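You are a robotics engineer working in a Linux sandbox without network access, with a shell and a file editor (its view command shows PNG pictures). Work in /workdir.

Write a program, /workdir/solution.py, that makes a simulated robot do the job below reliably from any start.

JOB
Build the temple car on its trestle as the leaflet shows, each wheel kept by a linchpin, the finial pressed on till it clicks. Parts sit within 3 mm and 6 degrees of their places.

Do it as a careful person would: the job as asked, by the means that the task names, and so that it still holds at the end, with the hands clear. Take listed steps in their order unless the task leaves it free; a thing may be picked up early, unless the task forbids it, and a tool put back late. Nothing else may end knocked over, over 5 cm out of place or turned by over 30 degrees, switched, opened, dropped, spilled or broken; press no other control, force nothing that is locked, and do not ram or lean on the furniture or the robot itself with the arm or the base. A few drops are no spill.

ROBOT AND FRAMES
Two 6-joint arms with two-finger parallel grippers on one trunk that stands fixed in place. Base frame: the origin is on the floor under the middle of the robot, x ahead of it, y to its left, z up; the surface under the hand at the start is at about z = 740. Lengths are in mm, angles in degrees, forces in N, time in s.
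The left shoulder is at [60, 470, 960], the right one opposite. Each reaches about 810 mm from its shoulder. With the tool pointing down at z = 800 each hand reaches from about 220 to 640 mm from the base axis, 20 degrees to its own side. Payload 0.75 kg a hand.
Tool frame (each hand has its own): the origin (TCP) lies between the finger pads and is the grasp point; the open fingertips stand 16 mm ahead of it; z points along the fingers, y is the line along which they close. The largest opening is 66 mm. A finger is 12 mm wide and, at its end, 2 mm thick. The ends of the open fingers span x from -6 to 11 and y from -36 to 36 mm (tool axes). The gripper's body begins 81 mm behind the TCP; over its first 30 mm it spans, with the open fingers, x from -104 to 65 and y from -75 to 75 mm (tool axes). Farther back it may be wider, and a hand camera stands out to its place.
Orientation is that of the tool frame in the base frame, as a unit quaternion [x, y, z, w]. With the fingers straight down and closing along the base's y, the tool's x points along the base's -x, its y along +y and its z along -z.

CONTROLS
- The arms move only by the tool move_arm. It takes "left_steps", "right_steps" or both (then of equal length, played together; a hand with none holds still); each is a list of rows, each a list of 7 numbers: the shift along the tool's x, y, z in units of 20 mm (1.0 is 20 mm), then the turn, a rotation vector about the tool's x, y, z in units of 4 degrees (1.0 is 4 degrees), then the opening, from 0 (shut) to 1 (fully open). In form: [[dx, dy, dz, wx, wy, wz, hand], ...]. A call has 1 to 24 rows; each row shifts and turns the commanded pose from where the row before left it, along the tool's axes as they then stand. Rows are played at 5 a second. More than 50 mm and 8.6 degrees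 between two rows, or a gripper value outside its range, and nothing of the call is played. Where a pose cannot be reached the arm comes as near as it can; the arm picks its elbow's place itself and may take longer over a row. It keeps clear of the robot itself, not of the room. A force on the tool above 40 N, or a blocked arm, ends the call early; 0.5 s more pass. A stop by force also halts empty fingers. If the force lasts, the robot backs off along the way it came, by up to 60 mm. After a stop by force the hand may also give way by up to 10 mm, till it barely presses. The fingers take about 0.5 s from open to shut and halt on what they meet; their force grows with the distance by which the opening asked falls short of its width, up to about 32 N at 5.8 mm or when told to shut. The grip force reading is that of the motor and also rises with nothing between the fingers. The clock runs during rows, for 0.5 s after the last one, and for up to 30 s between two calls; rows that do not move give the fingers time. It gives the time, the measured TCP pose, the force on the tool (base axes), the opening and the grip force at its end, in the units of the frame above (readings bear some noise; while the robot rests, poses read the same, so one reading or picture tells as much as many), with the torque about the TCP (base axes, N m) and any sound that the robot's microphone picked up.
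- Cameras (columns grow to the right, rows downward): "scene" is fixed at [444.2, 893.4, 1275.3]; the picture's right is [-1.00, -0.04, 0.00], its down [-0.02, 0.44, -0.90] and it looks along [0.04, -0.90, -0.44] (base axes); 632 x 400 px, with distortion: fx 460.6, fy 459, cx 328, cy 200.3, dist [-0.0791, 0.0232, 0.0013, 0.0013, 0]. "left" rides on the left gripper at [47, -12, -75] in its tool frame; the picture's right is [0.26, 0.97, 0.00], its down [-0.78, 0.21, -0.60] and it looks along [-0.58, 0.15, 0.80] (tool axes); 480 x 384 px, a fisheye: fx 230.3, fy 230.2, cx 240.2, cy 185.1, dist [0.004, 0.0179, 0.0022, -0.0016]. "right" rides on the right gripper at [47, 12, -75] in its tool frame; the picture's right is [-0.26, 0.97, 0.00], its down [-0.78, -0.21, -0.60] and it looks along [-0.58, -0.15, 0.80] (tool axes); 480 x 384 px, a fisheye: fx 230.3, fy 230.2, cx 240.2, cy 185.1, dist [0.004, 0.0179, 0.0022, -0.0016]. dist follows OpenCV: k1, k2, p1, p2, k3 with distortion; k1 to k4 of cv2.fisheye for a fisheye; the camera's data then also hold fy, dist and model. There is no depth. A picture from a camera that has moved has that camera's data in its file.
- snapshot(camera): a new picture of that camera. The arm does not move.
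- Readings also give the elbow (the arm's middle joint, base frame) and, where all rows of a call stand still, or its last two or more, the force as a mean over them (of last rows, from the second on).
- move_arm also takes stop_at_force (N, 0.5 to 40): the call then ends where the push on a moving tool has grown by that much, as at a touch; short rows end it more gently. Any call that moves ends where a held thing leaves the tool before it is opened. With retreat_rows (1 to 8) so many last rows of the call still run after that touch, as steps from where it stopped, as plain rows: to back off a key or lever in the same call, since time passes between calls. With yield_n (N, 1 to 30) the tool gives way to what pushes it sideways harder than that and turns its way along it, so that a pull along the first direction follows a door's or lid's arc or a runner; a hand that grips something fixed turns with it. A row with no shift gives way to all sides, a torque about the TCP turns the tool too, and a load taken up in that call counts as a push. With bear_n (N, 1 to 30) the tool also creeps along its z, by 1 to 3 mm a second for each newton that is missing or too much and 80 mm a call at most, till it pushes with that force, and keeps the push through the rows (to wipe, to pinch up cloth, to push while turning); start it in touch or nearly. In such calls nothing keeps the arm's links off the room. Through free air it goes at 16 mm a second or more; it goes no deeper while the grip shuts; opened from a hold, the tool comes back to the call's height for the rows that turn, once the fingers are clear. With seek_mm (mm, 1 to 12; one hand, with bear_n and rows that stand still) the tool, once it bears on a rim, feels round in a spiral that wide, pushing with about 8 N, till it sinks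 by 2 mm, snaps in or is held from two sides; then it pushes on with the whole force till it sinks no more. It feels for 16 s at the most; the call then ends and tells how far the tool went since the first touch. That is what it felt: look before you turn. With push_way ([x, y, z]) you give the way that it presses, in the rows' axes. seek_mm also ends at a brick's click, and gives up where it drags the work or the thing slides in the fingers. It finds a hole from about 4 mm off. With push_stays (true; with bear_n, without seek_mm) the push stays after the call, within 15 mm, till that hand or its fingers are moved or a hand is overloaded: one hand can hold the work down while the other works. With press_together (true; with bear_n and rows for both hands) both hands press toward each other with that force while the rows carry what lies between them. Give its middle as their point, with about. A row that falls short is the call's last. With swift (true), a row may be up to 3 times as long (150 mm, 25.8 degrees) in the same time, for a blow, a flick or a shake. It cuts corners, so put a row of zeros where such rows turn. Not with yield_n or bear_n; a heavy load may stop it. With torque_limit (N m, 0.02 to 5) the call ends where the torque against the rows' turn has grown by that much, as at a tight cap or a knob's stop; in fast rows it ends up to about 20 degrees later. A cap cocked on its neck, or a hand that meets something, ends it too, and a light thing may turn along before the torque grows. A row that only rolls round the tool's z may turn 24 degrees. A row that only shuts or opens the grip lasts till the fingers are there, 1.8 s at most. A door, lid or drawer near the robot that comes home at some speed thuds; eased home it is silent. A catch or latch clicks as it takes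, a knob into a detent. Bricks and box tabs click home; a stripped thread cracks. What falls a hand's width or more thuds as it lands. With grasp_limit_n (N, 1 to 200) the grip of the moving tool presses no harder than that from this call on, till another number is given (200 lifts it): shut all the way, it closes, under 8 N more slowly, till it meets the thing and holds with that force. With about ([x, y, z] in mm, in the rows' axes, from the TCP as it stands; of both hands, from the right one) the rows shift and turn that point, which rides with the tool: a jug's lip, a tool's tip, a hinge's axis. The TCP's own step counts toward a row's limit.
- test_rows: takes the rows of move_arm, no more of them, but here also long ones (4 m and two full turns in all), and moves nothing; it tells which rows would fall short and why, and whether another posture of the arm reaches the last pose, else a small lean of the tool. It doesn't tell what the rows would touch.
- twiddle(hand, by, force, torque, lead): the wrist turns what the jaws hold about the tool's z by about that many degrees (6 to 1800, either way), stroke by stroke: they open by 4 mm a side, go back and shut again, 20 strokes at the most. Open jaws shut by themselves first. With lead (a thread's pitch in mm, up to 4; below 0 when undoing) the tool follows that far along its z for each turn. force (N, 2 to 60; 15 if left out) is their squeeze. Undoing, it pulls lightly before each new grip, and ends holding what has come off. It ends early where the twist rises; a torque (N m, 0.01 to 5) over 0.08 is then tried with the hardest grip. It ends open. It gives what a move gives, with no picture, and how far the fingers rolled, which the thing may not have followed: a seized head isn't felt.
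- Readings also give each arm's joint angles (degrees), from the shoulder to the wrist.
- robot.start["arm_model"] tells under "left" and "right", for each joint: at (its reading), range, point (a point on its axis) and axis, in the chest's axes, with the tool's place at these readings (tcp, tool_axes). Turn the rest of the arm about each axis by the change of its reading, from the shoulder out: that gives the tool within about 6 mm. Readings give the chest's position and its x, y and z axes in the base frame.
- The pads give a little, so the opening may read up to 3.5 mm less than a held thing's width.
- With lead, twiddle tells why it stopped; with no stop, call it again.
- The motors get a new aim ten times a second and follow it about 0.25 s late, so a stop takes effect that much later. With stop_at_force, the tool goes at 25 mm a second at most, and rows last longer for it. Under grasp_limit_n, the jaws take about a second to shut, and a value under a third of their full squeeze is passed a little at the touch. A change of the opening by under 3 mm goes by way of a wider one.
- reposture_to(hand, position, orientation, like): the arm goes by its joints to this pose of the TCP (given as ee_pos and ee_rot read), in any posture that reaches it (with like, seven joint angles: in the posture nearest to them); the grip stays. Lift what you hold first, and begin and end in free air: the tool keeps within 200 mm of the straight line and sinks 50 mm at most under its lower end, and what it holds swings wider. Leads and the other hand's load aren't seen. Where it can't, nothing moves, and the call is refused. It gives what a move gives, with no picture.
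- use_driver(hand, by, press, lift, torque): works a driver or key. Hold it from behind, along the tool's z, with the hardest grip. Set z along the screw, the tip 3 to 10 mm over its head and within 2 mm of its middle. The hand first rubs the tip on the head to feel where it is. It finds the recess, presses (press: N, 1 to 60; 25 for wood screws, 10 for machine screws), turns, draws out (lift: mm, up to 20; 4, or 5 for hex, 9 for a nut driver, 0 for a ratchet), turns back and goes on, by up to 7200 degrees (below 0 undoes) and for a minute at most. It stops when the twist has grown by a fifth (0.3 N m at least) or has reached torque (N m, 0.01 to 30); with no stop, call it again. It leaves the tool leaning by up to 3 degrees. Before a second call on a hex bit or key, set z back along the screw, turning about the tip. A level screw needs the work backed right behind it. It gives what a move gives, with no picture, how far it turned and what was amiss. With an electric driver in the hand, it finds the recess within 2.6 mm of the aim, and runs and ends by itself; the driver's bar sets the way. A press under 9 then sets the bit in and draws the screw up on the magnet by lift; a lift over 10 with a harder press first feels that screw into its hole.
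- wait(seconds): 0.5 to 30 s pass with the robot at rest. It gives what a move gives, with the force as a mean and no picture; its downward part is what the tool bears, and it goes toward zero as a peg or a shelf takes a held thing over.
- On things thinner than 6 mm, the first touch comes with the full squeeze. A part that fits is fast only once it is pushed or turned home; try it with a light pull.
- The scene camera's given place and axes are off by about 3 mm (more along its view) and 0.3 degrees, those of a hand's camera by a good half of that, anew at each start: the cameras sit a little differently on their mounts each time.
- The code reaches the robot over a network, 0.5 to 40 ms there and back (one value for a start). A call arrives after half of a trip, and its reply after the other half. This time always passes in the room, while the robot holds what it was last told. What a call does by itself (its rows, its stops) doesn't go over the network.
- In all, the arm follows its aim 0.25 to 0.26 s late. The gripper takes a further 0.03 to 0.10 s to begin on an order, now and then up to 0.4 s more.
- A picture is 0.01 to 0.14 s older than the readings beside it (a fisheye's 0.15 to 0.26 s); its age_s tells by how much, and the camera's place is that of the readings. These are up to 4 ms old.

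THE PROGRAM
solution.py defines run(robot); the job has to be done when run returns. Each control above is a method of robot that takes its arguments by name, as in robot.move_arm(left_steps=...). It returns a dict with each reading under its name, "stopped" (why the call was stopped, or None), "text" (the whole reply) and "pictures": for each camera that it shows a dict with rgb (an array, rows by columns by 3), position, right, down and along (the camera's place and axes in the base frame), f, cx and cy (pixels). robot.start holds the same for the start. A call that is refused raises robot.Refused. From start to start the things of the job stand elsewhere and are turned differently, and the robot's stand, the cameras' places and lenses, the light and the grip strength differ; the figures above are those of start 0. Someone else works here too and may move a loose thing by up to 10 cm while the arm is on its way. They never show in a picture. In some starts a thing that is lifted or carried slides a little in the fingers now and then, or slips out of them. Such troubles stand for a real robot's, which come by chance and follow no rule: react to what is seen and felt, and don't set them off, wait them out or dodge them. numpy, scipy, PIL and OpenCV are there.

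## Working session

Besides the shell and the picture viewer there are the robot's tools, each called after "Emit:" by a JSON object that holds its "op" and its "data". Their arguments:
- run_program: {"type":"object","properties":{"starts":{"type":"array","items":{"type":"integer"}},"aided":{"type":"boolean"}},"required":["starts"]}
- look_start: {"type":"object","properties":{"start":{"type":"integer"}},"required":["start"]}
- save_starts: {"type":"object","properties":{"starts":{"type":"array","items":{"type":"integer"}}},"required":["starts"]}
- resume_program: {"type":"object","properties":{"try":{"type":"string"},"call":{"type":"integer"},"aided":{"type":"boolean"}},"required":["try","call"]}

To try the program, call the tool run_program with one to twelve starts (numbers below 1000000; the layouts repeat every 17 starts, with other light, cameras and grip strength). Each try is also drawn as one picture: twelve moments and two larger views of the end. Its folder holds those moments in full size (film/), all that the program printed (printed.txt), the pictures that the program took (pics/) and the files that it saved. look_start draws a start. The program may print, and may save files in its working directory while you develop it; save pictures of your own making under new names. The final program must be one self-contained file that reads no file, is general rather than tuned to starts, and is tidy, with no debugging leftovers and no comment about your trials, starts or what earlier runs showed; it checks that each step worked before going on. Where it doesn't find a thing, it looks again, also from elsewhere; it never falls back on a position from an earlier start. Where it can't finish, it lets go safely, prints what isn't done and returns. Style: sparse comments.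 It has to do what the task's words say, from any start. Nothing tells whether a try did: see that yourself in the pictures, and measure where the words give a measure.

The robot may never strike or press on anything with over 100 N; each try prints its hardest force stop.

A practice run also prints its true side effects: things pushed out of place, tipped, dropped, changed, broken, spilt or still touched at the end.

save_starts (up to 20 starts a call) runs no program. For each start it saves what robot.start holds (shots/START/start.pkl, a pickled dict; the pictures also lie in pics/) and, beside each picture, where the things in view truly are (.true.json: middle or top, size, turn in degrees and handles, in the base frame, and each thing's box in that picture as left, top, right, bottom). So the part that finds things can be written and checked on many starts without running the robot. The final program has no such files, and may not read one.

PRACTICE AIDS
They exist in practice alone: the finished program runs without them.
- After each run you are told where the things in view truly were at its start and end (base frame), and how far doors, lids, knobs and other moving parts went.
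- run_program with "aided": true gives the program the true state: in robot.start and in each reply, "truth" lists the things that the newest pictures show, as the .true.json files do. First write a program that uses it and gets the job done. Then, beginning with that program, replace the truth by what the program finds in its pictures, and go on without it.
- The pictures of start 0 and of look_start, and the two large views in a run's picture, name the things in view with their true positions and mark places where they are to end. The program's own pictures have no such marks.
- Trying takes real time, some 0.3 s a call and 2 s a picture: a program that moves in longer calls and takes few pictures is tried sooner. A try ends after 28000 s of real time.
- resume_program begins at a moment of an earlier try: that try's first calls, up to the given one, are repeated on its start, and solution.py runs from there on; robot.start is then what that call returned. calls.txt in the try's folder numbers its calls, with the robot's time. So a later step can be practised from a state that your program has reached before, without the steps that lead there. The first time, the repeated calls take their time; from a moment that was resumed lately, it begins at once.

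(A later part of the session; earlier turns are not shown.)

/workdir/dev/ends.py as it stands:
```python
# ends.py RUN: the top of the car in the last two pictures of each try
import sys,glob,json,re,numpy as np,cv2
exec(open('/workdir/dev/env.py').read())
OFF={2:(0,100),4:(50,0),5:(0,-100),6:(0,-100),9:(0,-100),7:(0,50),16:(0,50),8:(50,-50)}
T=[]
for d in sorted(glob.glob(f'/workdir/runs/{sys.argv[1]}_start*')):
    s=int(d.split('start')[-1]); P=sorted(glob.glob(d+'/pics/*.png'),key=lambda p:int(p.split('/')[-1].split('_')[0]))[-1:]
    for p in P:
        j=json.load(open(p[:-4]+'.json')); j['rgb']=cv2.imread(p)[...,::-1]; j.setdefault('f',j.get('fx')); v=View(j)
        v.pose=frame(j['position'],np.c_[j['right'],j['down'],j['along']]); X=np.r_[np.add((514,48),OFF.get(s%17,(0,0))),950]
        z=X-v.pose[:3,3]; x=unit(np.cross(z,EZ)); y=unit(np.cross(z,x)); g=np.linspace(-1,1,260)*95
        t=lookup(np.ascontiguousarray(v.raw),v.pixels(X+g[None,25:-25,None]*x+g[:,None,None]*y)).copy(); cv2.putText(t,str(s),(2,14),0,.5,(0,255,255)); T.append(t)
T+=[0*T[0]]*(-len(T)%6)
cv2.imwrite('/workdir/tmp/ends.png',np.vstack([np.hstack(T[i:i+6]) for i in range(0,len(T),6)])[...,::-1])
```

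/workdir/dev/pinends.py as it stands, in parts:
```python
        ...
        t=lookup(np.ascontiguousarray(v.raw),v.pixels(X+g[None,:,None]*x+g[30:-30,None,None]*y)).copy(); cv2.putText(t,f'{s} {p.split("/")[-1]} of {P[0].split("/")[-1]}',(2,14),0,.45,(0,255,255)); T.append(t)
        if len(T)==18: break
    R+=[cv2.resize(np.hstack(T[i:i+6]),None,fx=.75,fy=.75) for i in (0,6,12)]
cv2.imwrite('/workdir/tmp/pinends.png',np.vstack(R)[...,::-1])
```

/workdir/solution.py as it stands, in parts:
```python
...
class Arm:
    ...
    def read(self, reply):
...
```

View /workdir/tmp/pinends.png

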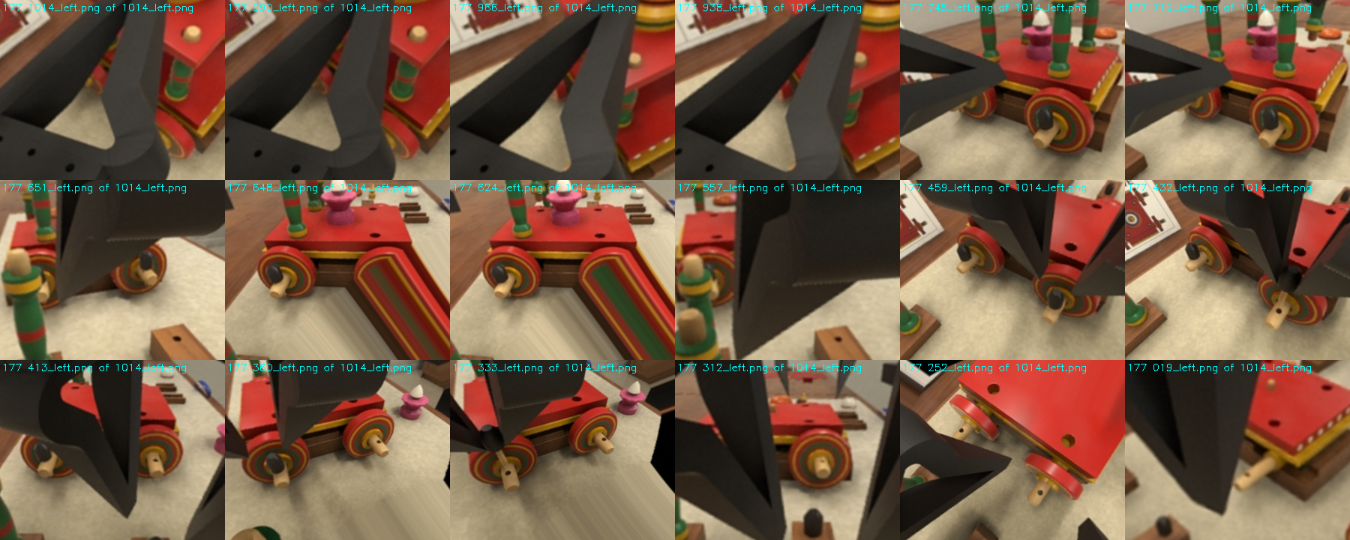

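```bash
cd /workdir && cmp solution.py tmp/solution_025.py; python -c "print([(s,s%17) for s in (182,183,184,185,186,5012,77788,424250,900012,31415)])"
```

```text
[(182, 12), (183, 13), (184, 14), (185, 15), (186, 16), (5012, 14), (77788, 13), (424250, 15), (900012, 15), (31415, 16)]
```

Emit:
{"op": "run_program", "data": {"starts": [182,183,184,185,186,5012,77788,424250,900012,31415], "aided": false}}

```text
start 182: the program ran to its end; ended at 1157 s after 968 calls; force stops 0; side effects: none; picture: runs/026_start182/film.png
truly, at the start (base frame, mm): red wheel middle [400.0, 79.0, 786.0], turned -3.0 degrees; black linchpin middle [479.0, 208.0, 779.0], turned -90.0 degrees; red wheel middle [324.0, 237.0, 786.0], turned 2.0 degrees; black linchpin middle [479.0, 253.0, 779.0], turned -90.0 degrees; red wheel middle [356.0, -36.0, 786.0], turned 166.0 degrees; black linchpin middle [479.0, -112.0, 779.0], turned -90.0 degrees; red wheel middle [356.0, -157.0, 786.0], turned 1.0 degrees; black linchpin middle [479.0, -157.0, 779.0], turned -90.0 degrees; green pillar middle [569.0, 203.0, 806.0], turned -90.0 degrees; green pillar middle [569.0, 258.0, 806.0], turned -90.0 degrees; green pillar middle [569.0, -107.0, 806.0], turned -90.0 degrees; green pillar middle [569.0, -162.0, 806.0], turned -90.0 degrees; lotus seat middle [459.0, 428.0, 782.0], turned -97.0 degrees; car roof middle [356.0, 359.0, 803.0], turned -93.0 degrees; orange dome middle [505.0, -230.0, 767.0], turned 89.0 degrees; blue dome middle [452.0, -391.0, 760.0], turned -64.0 degrees
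truly, at the end (base frame, mm): red wheel middle [466.0, 110.0, 789.0], turned -90.0 degrees; black linchpin middle [466.0, 131.0, 795.0], turned 139.0 degrees; red wheel middle [562.0, 110.0, 789.0], turned 90.0 degrees; black linchpin middle [562.0, 130.0, 795.0], turned -70.0 degrees; red wheel middle [466.0, -14.0, 789.0], turned -90.0 degrees; black linchpin middle [467.0, -33.0, 795.0], turned -90.0 degrees; red wheel middle [563.0, -14.0, 789.0], turned 90.0 degrees; black linchpin middle [562.0, -34.0, 795.0], turned -110.0 degrees; green pillar middle [476.0, 86.0, 854.0], turned -107.0 degrees; green pillar middle [552.0, 87.0, 854.0], turned -77.0 degrees; green pillar middle [476.0, 10.0, 854.0], turned -76.0 degrees; green pillar middle [553.0, 11.0, 854.0], turned -91.0 degrees; lotus seat middle [514.0, 48.0, 844.0], turned 159.0 degrees; car roof middle [515.0, 49.0, 933.0], turned 0.0 degrees; orange dome middle [515.0, 49.0, 921.0], turned 82.0 degrees; blue dome middle [514.0, 49.0, 938.0], turned 63.0 degrees
the wheel has slid in the fingers
the pillar is not where it was seen
The temple car is built.

start 183: the program ran to its end; ended at 1202 s after 1020 calls; force stops 0; side effects: none; picture: runs/026_start183/film.png
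truly, at the start (base frame, mm): red wheel middle [356.0, 141.0, 786.0], turned 167.0 degrees; black linchpin middle [479.0, 208.0, 779.0], turned -90.0 degrees; red wheel middle [332.0, 274.0, 786.0], turned 180.0 degrees; black linchpin middle [479.0, 253.0, 779.0], turned -90.0 degrees; red wheel middle [343.0, 9.0, 786.0], turned -109.0 degrees; black linchpin middle [479.0, -112.0, 779.0], turned -90.0 degrees; red wheel middle [389.0, -167.0, 786.0], turned -90.0 degrees; black linchpin middle [479.0, -157.0, 779.0], turned -90.0 degrees; green pillar middle [569.0, 203.0, 806.0], turned -90.0 degrees; green pillar middle [569.0, 258.0, 806.0], turned -90.0 degrees; green pillar middle [569.0, -107.0, 806.0], turned -90.0 degrees; green pillar middle [569.0, -162.0, 806.0], turned -90.0 degrees; lotus seat middle [391.0, 418.0, 782.0], turned -166.0 degrees; car roof middle [544.0, 373.0, 812.0], turned -90.0 degrees; orange dome middle [563.0, -48.0, 767.0], turned -94.0 degrees; blue dome middle [545.0, -354.0, 766.0], turned 174.0 degrees
truly, at the end (base frame, mm): red wheel middle [467.0, 111.0, 789.0], turned -90.0 degrees; black linchpin middle [467.0, 130.0, 795.0], turned 141.0 degrees; red wheel middle [563.0, 110.0, 789.0], turned -90.0 degrees; black linchpin middle [563.0, 129.0, 795.0], turned -73.0 degrees; red wheel middle [466.0, -14.0, 789.0], turned -90.0 degrees; black linchpin middle [467.0, -34.0, 795.0], turned 15.0 degrees; red wheel middle [563.0, -14.0, 789.0], turned -89.0 degrees; black linchpin middle [563.0, -34.0, 795.0], turned -108.0 degrees; green pillar middle [476.0, 86.0, 854.0], turned -112.0 degrees; green pillar middle [553.0, 86.0, 854.0], turned -77.0 degrees; green pillar middle [476.0, 10.0, 854.0], turned -79.0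 degrees; green pillar middle [553.0, 10.0, 854.0], turned -104.0 degrees; lotus seat middle [515.0, 48.0, 844.0], turned 90.0 degrees; car roof middle [515.0, 48.0, 933.0], turned -90.0 degrees; orange dome middle [515.0, 48.0, 921.0], turned 174.0 degrees; blue dome middle [515.0, 48.0, 938.0], turned -170.0 degrees
The temple car is built.

start 184: the program ran to its end; ended at 1098 s after 942 calls; force stops 0; side effects: none; picture: runs/026_start184/film.png
truly, at the start (base frame, mm): red wheel middle [322.0, 120.0, 786.0], turned -175.0 degrees; black linchpin middle [479.0, 208.0, 779.0], turned -90.0 degrees; red wheel middle [316.0, 236.0, 786.0], turned -52.0 degrees; black linchpin middle [479.0, 253.0, 779.0], turned -90.0 degrees; red wheel middle [415.0, -87.0, 786.0], turned -155.0 degrees; black linchpin middle [479.0, -112.0, 779.0], turned -90.0 degrees; red wheel middle [433.0, -176.0, 786.0], turned 136.0 degrees; black linchpin middle [479.0, -157.0, 779.0], turned -90.0 degrees; green pillar middle [569.0, 203.0, 806.0], turned -90.0 degrees; green pillar middle [569.0, 258.0, 806.0], turned -90.0 degrees; green pillar middle [569.0, -107.0, 806.0], turned -90.0 degrees; green pillar middle [569.0, -162.0, 806.0], turned -90.0 degrees; lotus seat middle [395.0, 113.0, 782.0], turned 151.0 degrees; car roof middle [544.0, 373.0, 812.0], turned -90.0 degrees; orange dome middle [327.0, -67.0, 767.0], turned 173.0 degrees; blue dome middle [375.0, -317.0, 766.0], turned 162.0 degrees
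truly, at the end (base frame, mm): red wheel middle [466.0, 110.0, 789.0], turned -90.0 degrees; black linchpin middle [467.0, 129.0, 795.0], turned -73.0 degrees; red wheel middle [562.0, 110.0, 789.0], turned 90.0 degrees; black linchpin middle [563.0, 129.0, 795.0], turned -76.0 degrees; red wheel middle [466.0, -14.0, 789.0], turned -90.0 degrees; black linchpin middle [466.0, -34.0, 795.0], turned 13.0 degrees; red wheel middle [562.0, -14.0, 789.0], turned -90.0 degrees; black linchpin middle [562.0, -34.0, 795.0], turned -98.0 degrees; green pillar middle [477.0, 86.0, 854.0], turned -107.0 degrees; green pillar middle [552.0, 86.0, 854.0], turned -75.0 degrees; green pillar middle [476.0, 9.0, 854.0], turned -78.0 degrees; green pillar middle [552.0, 9.0, 854.0], turned -107.0 degrees; lotus seat middle [515.0, 47.0, 844.0], turned 110.0 degrees; car roof middle [514.0, 48.0, 933.0], turned -90.0 degrees; orange dome middle [515.0, 47.0, 921.0], turned -173.0 degrees; blue dome middle [515.0, 48.0, 938.0], turned 119.0 degrees
The temple car is built.

start 185: the program ran to its end; ended at 1124 s after 966 calls; force stops 0; side effects: none; picture: runs/026_start185/film.png
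truly, at the start (base frame, mm): red wheel middle [345.0, 77.0, 786.0], turned 131.0 degrees; black linchpin middle [479.0, 208.0, 779.0], turned -90.0 degrees; red wheel middle [319.0, 240.0, 786.0], turned 34.0 degrees; black linchpin middle [479.0, 253.0, 779.0], turned -90.0 degrees; red wheel middle [316.0, -115.0, 786.0], turned -161.0 degrees; black linchpin middle [479.0, -112.0, 779.0], turned -90.0 degrees; red wheel middle [324.0, -182.0, 786.0], turned 103.0 degrees; black linchpin middle [479.0, -157.0, 779.0], turned -90.0 degrees; green pillar middle [569.0, 203.0, 806.0], turned -90.0 degrees; green pillar middle [569.0, 258.0, 806.0], turned -90.0 degrees; green pillar middle [569.0, -107.0, 806.0], turned -90.0 degrees; green pillar middle [569.0, -162.0, 806.0], turned -90.0 degrees; lotus seat middle [382.0, 293.0, 782.0], turned -109.0 degrees; car roof middle [431.0, 402.0, 803.0], turned -98.0 degrees; orange dome middle [522.0, -348.0, 767.0], turned -52.0 degrees; blue dome middle [405.0, -338.0, 766.0], turned 21.0 degrees
truly, at the end (base frame, mm): red wheel middle [466.0, 111.0, 789.0], turned 90.0 degrees; black linchpin middle [467.0, 130.0, 795.0], turned -76.0 degrees; red wheel middle [562.0, 110.0, 789.0], turned 90.0 degrees; black linchpin middle [563.0, 130.0, 795.0], turned -71.0 degrees; red wheel middle [466.0, -14.0, 789.0], turned 90.0 degrees; black linchpin middle [467.0, -34.0, 795.0], turned 13.0 degrees; red wheel middle [563.0, -14.0, 789.0], turned 90.0 degrees; black linchpin middle [563.0, -33.0, 795.0], turned -106.0 degrees; green pillar middle [477.0, 86.0, 854.0], turned -104.0 degrees; green pillar middle [553.0, 86.0, 854.0], turned -91.0 degrees; green pillar middle [477.0, 10.0, 854.0], turned -81.0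 degrees; green pillar middle [553.0, 10.0, 854.0], turned -91.0 degrees; lotus seat middle [515.0, 48.0, 844.0], turned 156.0 degrees; car roof middle [515.0, 49.0, 934.0], turned 180.0 degrees; orange dome middle [516.0, 49.0, 921.0], turned -52.0 degrees; blue dome middle [515.0, 49.0, 938.0], turned -6.0 degrees
The temple car is built.

start 186: the program ran to its end; ended at 1045 s after 923 calls; force stops 0; side effects: none; picture: runs/026_start186/film.png
truly, at the start (base frame, mm): red wheel middle [393.0, 152.0, 786.0], turned 34.0 degrees; black linchpin middle [479.0, 258.0, 779.0], turned -90.0 degrees; red wheel middle [340.0, 303.0, 786.0], turned -171.0 degrees; black linchpin middle [479.0, 303.0, 779.0], turned -90.0 degrees; red wheel middle [424.0, -54.0, 786.0], turned 147.0 degrees; black linchpin middle [479.0, -62.0, 779.0], turned -90.0 degrees; red wheel middle [380.0, -218.0, 786.0], turned -5.0 degrees; black linchpin middle [479.0, -107.0, 779.0], turned -90.0 degrees; green pillar middle [569.0, 253.0, 806.0], turned -90.0 degrees; green pillar middle [569.0, 308.0, 806.0], turned -90.0 degrees; green pillar middle [569.0, -57.0, 806.0], turned -90.0 degrees; green pillar middle [569.0, -112.0, 806.0], turned -90.0 degrees; lotus seat middle [321.0, 182.0, 782.0], turned -64.0 degrees; car roof middle [544.0, 423.0, 812.0], turned -90.0 degrees; orange dome middle [361.0, 41.0, 767.0], turned 180.0 degrees; blue dome middle [318.0, -200.0, 766.0], turned 152.0 degrees
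truly, at the end (base frame, mm): red wheel middle [466.0, 160.0, 789.0], turned -90.0 degrees; black linchpin middle [466.0, 180.0, 795.0], turned -63.0 degrees; red wheel middle [562.0, 160.0, 789.0], turned -90.0 degrees; red wheel middle [467.0, 37.0, 789.0], turned -90.0 degrees; black linchpin middle [467.0, 16.0, 795.0], turned -91.0 degrees; red wheel middle [563.0, 37.0, 789.0], turned 90.0 degrees; black linchpin middle [562.0, 16.0, 795.0], turned -27.0 degrees; green pillar middle [476.0, 136.0, 854.0], turned -113.0 degrees; green pillar middle [552.0, 137.0, 854.0], turned -78.0 degrees; green pillar middle [477.0, 60.0, 854.0], turned -70.0 degrees; green pillar middle [553.0, 61.0, 854.0], turned -101.0 degrees; lotus seat middle [514.0, 98.0, 844.0], turned -8.0 degrees; car roof middle [515.0, 99.0, 933.0], turned -179.0 degrees; orange dome middle [514.0, 99.0, 921.0], turned -125.0 degrees; blue dome middle [515.0, 99.0, 938.0], turned 92.0 degrees; white dome middle [515.0, 99.0, 958.0], turned 71.0 degrees
The temple car is built.

start 5012: the program ran to its end; ended at 1085 s after 925 calls; force stops 0; side effects: none; picture: runs/026_start5012/film.png
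truly, at the start (base frame, mm): red wheel middle [322.0, 120.0, 786.0], turned -175.0 degrees; black linchpin middle [479.0, 208.0, 779.0], turned -90.0 degrees; red wheel middle [316.0, 236.0, 786.0], turned -52.0 degrees; black linchpin middle [479.0, 253.0, 779.0], turned -90.0 degrees; red wheel middle [415.0, -87.0, 786.0], turned -155.0 degrees; black linchpin middle [479.0, -112.0, 779.0], turned -90.0 degrees; red wheel middle [433.0, -176.0, 786.0], turned 136.0 degrees; black linchpin middle [479.0, -157.0, 779.0], turned -90.0 degrees; green pillar middle [569.0, 203.0, 806.0], turned -90.0 degrees; green pillar middle [569.0, 258.0, 806.0], turned -90.0 degrees; green pillar middle [569.0, -107.0, 806.0], turned -90.0 degrees; green pillar middle [569.0, -162.0, 806.0], turned -90.0 degrees; lotus seat middle [395.0, 113.0, 782.0], turned 151.0 degrees; car roof middle [544.0, 373.0, 812.0], turned -90.0 degrees; orange dome middle [327.0, -67.0, 767.0], turned 173.0 degrees; blue dome middle [375.0, -317.0, 766.0], turned 162.0 degrees
truly, at the end (base frame, mm): red wheel middle [466.0, 110.0, 789.0], turned -90.0 degrees; black linchpin middle [467.0, 129.0, 795.0], turned -73.0 degrees; red wheel middle [563.0, 110.0, 789.0], turned 90.0 degrees; black linchpin middle [563.0, 129.0, 795.0], turned -74.0 degrees; red wheel middle [466.0, -14.0, 789.0], turned -90.0 degrees; black linchpin middle [466.0, -34.0, 795.0], turned 13.0 degrees; red wheel middle [562.0, -15.0, 789.0], turned -90.0 degrees; black linchpin middle [562.0, -34.0, 795.0], turned -104.0 degrees; green pillar middle [476.0, 86.0, 854.0], turned -103.0 degrees; green pillar middle [553.0, 86.0, 854.0], turned -75.0 degrees; green pillar middle [476.0, 10.0, 854.0], turned -79.0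 degrees; green pillar middle [552.0, 9.0, 854.0], turned -109.0 degrees; lotus seat middle [514.0, 47.0, 844.0], turned 107.0 degrees; car roof middle [514.0, 48.0, 933.0], turned -90.0 degrees; orange dome middle [514.0, 47.0, 921.0], turned -171.0 degrees; blue dome middle [514.0, 48.0, 938.0], turned 126.0 degrees
The temple car is built.

start 77788: the program ran to its end; ended at 1142 s after 1009 calls; force stops 0; side effects: none; picture: runs/026_start77788/film.png
truly, at the start (base frame, mm): red wheel middle [356.0, 141.0, 786.0], turned 167.0 degrees; black linchpin middle [479.0, 208.0, 779.0], turned -90.0 degrees; red wheel middle [332.0, 274.0, 786.0], turned 180.0 degrees; black linchpin middle [479.0, 253.0, 779.0], turned -90.0 degrees; red wheel middle [343.0, 9.0, 786.0], turned -109.0 degrees; black linchpin middle [479.0, -112.0, 779.0], turned -90.0 degrees; red wheel middle [389.0, -167.0, 786.0], turned -90.0 degrees; black linchpin middle [479.0, -157.0, 779.0], turned -90.0 degrees; green pillar middle [569.0, 203.0, 806.0], turned -90.0 degrees; green pillar middle [569.0, 258.0, 806.0], turned -90.0 degrees; green pillar middle [569.0, -107.0, 806.0], turned -90.0 degrees; green pillar middle [569.0, -162.0, 806.0], turned -90.0 degrees; lotus seat middle [391.0, 418.0, 782.0], turned -166.0 degrees; car roof middle [544.0, 373.0, 812.0], turned -90.0 degrees; orange dome middle [563.0, -48.0, 767.0], turned -94.0 degrees; blue dome middle [545.0, -354.0, 766.0], turned 174.0 degrees
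truly, at the end (base frame, mm): red wheel middle [467.0, 111.0, 789.0], turned -90.0 degrees; black linchpin middle [467.0, 130.0, 795.0], turned 139.0 degrees; red wheel middle [563.0, 110.0, 789.0], turned -90.0 degrees; black linchpin middle [563.0, 130.0, 795.0], turned -73.0 degrees; red wheel middle [466.0, -14.0, 789.0], turned -91.0 degrees; black linchpin middle [467.0, -33.0, 795.0], turned 14.0 degrees; red wheel middle [562.0, -14.0, 789.0], turned -90.0 degrees; black linchpin middle [563.0, -34.0, 795.0], turned -106.0 degrees; green pillar middle [476.0, 86.0, 854.0], turned -106.0 degrees; green pillar middle [553.0, 86.0, 854.0], turned -78.0 degrees; green pillar middle [477.0, 10.0, 854.0], turned -80.0 degrees; green pillar middle [553.0, 10.0, 854.0], turned -108.0 degrees; lotus seat middle [515.0, 48.0, 844.0], turned 89.0 degrees; car roof middle [515.0, 49.0, 933.0], turned -90.0 degrees; orange dome middle [515.0, 49.0, 921.0], turned 156.0 degrees; blue dome middle [515.0, 49.0, 938.0], turned -163.0 degrees
The temple car is built.

start 424250: the program ran to its end; ended at 1116 s after 967 calls; force stops 0; side effects: none; picture: runs/026_start424250/film.png
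truly, at the start (base frame, mm): red wheel middle [345.0, 77.0, 786.0], turned 131.0 degrees; black linchpin middle [479.0, 208.0, 779.0], turned -90.0 degrees; red wheel middle [319.0, 240.0, 786.0], turned 34.0 degrees; black linchpin middle [479.0, 253.0, 779.0], turned -90.0 degrees; red wheel middle [316.0, -115.0, 786.0], turned -161.0 degrees; black linchpin middle [479.0, -112.0, 779.0], turned -90.0 degrees; red wheel middle [324.0, -182.0, 786.0], turned 103.0 degrees; black linchpin middle [479.0, -157.0, 779.0], turned -90.0 degrees; green pillar middle [569.0, 203.0, 806.0], turned -90.0 degrees; green pillar middle [569.0, 258.0, 806.0], turned -90.0 degrees; green pillar middle [569.0, -107.0, 806.0], turned -90.0 degrees; green pillar middle [569.0, -162.0, 806.0], turned -90.0 degrees; lotus seat middle [382.0, 293.0, 782.0], turned -109.0 degrees; car roof middle [431.0, 402.0, 803.0], turned -98.0 degrees; orange dome middle [522.0, -348.0, 767.0], turned -52.0 degrees; blue dome middle [405.0, -338.0, 766.0], turned 21.0 degrees
truly, at the end (base frame, mm): red wheel middle [466.0, 111.0, 789.0], turned 90.0 degrees; red wheel middle [562.0, 111.0, 789.0], turned 90.0 degrees; red wheel middle [466.0, -15.0, 789.0], turned 90.0 degrees; black linchpin middle [467.0, -34.0, 795.0], turned 14.0 degrees; red wheel middle [563.0, -14.0, 789.0], turned 90.0 degrees; black linchpin middle [563.0, -34.0, 795.0], turned -108.0 degrees; green pillar middle [476.0, 86.0, 854.0], turned -106.0 degrees; green pillar middle [553.0, 87.0, 854.0], turned -90.0 degrees; green pillar middle [477.0, 10.0, 854.0], turned -78.0 degrees; green pillar middle [553.0, 11.0, 854.0], turned -91.0 degrees; lotus seat middle [514.0, 48.0, 844.0], turned 155.0 degrees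; car roof middle [515.0, 49.0, 933.0], turned -180.0 degrees; orange dome middle [515.0, 49.0, 921.0], turned -59.0 degrees; blue dome middle [515.0, 48.0, 938.0], turned -5.0 degrees; white dome middle [515.0, 48.0, 958.0], turned 124.0 degrees; gold finial middle [515.0, 49.0, 987.0], turned 115.0 degrees
The temple car is built.

start 900012: the program ran to its end; ended at 1080 s after 959 calls; force stops 0; side effects: none; picture: runs/026_start900012/film.png
truly, at the start (base frame, mm): red wheel middle [345.0, 77.0, 786.0], turned 131.0 degrees; black linchpin middle [479.0, 208.0, 779.0], turned -90.0 degrees; red wheel middle [319.0, 240.0, 786.0], turned 34.0 degrees; black linchpin middle [479.0, 253.0, 779.0], turned -90.0 degrees; red wheel middle [316.0, -115.0, 786.0], turned -161.0 degrees; black linchpin middle [479.0, -112.0, 779.0], turned -90.0 degrees; red wheel middle [324.0, -182.0, 786.0], turned 103.0 degrees; black linchpin middle [479.0, -157.0, 779.0], turned -90.0 degrees; green pillar middle [569.0, 203.0, 806.0], turned -90.0 degrees; green pillar middle [569.0, 258.0, 806.0], turned -90.0 degrees; green pillar middle [569.0, -107.0, 806.0], turned -90.0 degrees; green pillar middle [569.0, -162.0, 806.0], turned -90.0 degrees; lotus seat middle [382.0, 293.0, 782.0], turned -109.0 degrees; car roof middle [431.0, 402.0, 803.0], turned -98.0 degrees; orange dome middle [522.0, -348.0, 767.0], turned -52.0 degrees; blue dome middle [405.0, -338.0, 766.0], turned 21.0 degrees
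truly, at the end (base frame, mm): red wheel middle [467.0, 110.0, 789.0], turned -90.0 degrees; red wheel middle [563.0, 110.0, 789.0], turned 90.0 degrees; red wheel middle [466.0, -13.0, 789.0], turned 90.0 degrees; black linchpin middle [466.0, -33.0, 795.0], turned 14.0 degrees; red wheel middle [563.0, -13.0, 789.0], turned 90.0 degrees; black linchpin middle [563.0, -33.0, 795.0], turned -107.0 degrees; green pillar middle [476.0, 87.0, 854.0], turned -106.0 degrees; green pillar middle [553.0, 87.0, 854.0], turned -94.0 degrees; green pillar middle [476.0, 10.0, 854.0], turned -80.0 degrees; green pillar middle [553.0, 11.0, 854.0], turned -89.0 degrees; lotus seat middle [514.0, 48.0, 844.0], turned 161.0 degrees; car roof middle [515.0, 49.0, 934.0], turned -180.0 degrees; orange dome middle [515.0, 49.0, 921.0], turned -48.0 degrees; blue dome middle [515.0, 49.0, 938.0], turned -7.0 degrees; white dome middle [515.0, 49.0, 958.0], turned -111.0 degrees; gold finial middle [515.0, 49.0, 987.0], turned 38.0 degrees
The temple car is built.

start 31415: the program ran to its end; ended at 1079 s after 939 calls; force stops 0; side effects: none; picture: runs/026_start31415/film.png
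truly, at the start (base frame, mm): red wheel middle [393.0, 152.0, 786.0], turned 34.0 degrees; black linchpin middle [479.0, 258.0, 779.0], turned -90.0 degrees; red wheel middle [340.0, 303.0, 786.0], turned -171.0 degrees; black linchpin middle [479.0, 303.0, 779.0], turned -90.0 degrees; red wheel middle [424.0, -54.0, 786.0], turned 147.0 degrees; black linchpin middle [479.0, -62.0, 779.0], turned -90.0 degrees; red wheel middle [380.0, -218.0, 786.0], turned -5.0 degrees; black linchpin middle [479.0, -107.0, 779.0], turned -90.0 degrees; green pillar middle [569.0, 253.0, 806.0], turned -90.0 degrees; green pillar middle [569.0, 308.0, 806.0], turned -90.0 degrees; green pillar middle [569.0, -57.0, 806.0], turned -90.0 degrees; green pillar middle [569.0, -112.0, 806.0], turned -90.0 degrees; lotus seat middle [321.0, 182.0, 782.0], turned -64.0 degrees; car roof middle [544.0, 423.0, 812.0], turned -90.0 degrees; orange dome middle [361.0, 41.0, 767.0], turned 180.0 degrees; blue dome middle [318.0, -200.0, 766.0], turned 152.0 degrees
truly, at the end (base frame, mm): red wheel middle [466.0, 159.0, 789.0], turned -90.0 degrees; red wheel middle [562.0, 159.0, 789.0], turned -90.0 degrees; red wheel middle [466.0, 37.0, 789.0], turned -90.0 degrees; black linchpin middle [466.0, 16.0, 795.0], turned 0.0 degrees; red wheel middle [562.0, 37.0, 789.0], turned 90.0 degrees; black linchpin middle [562.0, 16.0, 795.0], turned -26.0 degrees; green pillar middle [476.0, 136.0, 854.0], turned -113.0 degrees; green pillar middle [553.0, 136.0, 854.0], turned -78.0 degrees; green pillar middle [476.0, 60.0, 854.0], turned -69.0 degrees; green pillar middle [552.0, 60.0, 854.0], turned -105.0 degrees; lotus seat middle [514.0, 98.0, 844.0], turned -3.0 degrees; car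 roof middle [514.0, 98.0, 933.0], turned 180.0 degrees; orange dome middle [514.0, 98.0, 921.0], turned 136.0 degrees; blue dome middle [515.0, 98.0, 938.0], turned 92.0 degrees; white dome middle [515.0, 99.0, 958.0], turned 71.0 degrees; gold finial middle [514.0, 98.0, 987.0], turned 50.0 degrees
The temple car is built.
```

```bash
cd /workdir; python dev/ends.py 026; python - <<'EOF'
s=open('/workdir/dev/pinends.py').read()
s=s.replace("        if len(T)==18: break\n","        if len(T)==11: break\n")
s=s.replace("R+=[cv2.resize(np.hstack(T[i:i+6]),None,fx=.75,fy=.75) for i in (0,6,12)]","K=sorted(np.argsort([(t.max(2)<70).mean() for t in T])[:6]); R.append(cv2.resize(np.hstack([T[k] for k in K]),None,fx=.7,fy=.7))")
open('/workdir/dev/pinends.py','w').write(s)
EOF
python dev/pinends.py 026 186:1 424250:1 900012:1 31415:1 && python -c "
import cv2,numpy as np
cv2.imwrite('tmp/both.png',np.vstack([cv2.imread('tmp/ends.png'),cv2.imread('tmp/pinends.png')]))"; cmp solution.py tmp/solution_025.py && echo same
```

```text
same
```

View /workdir/tmp/both.png

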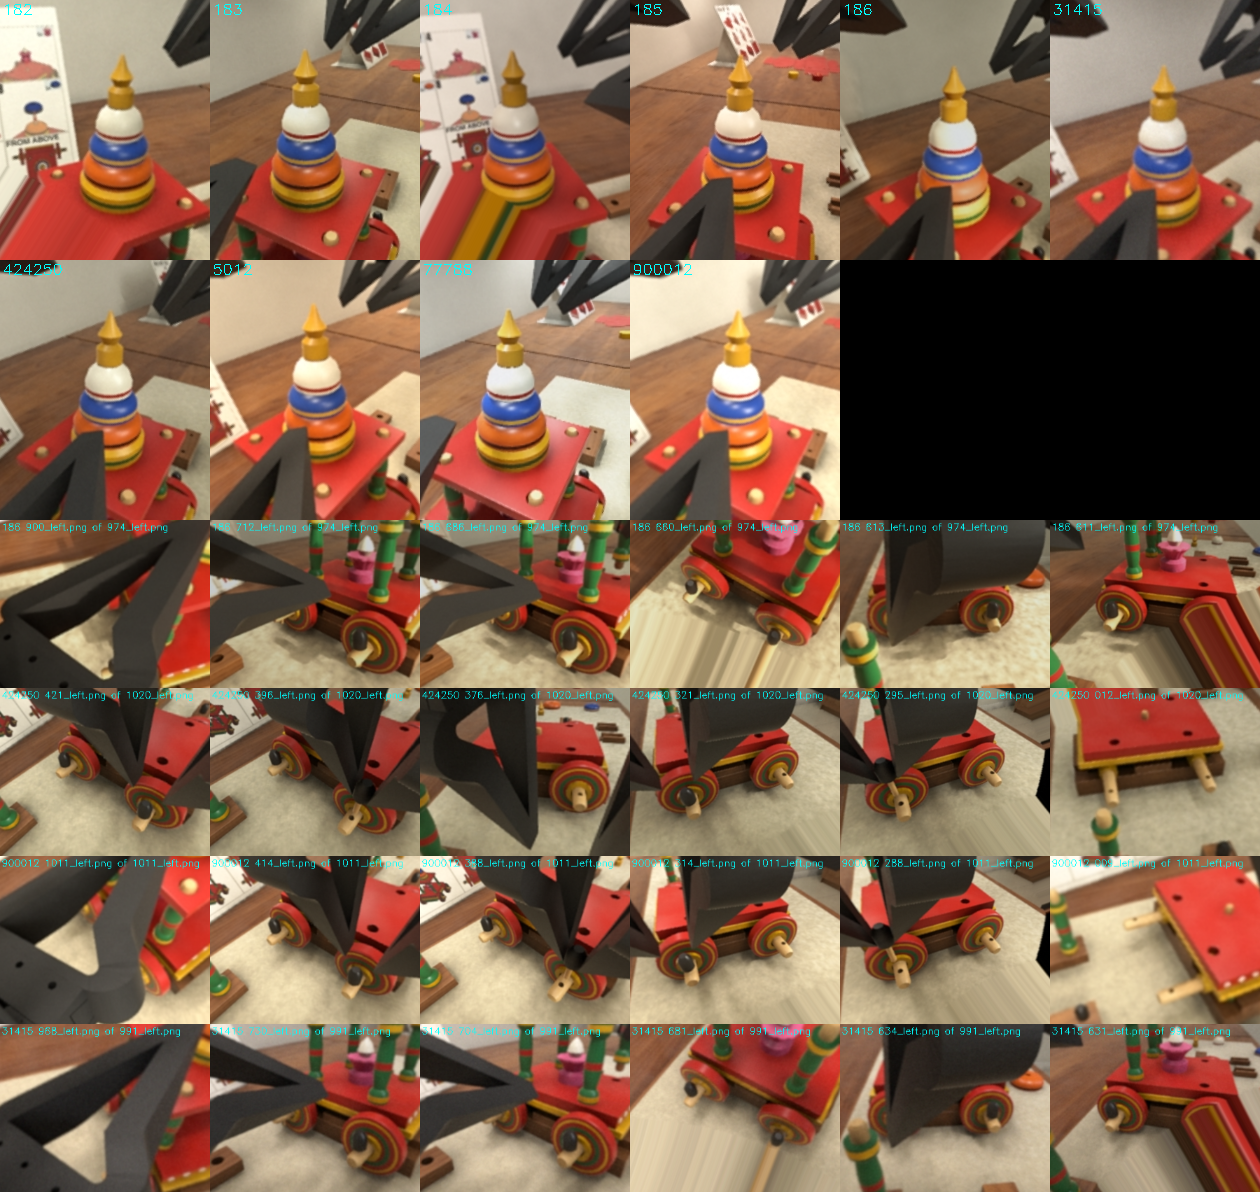

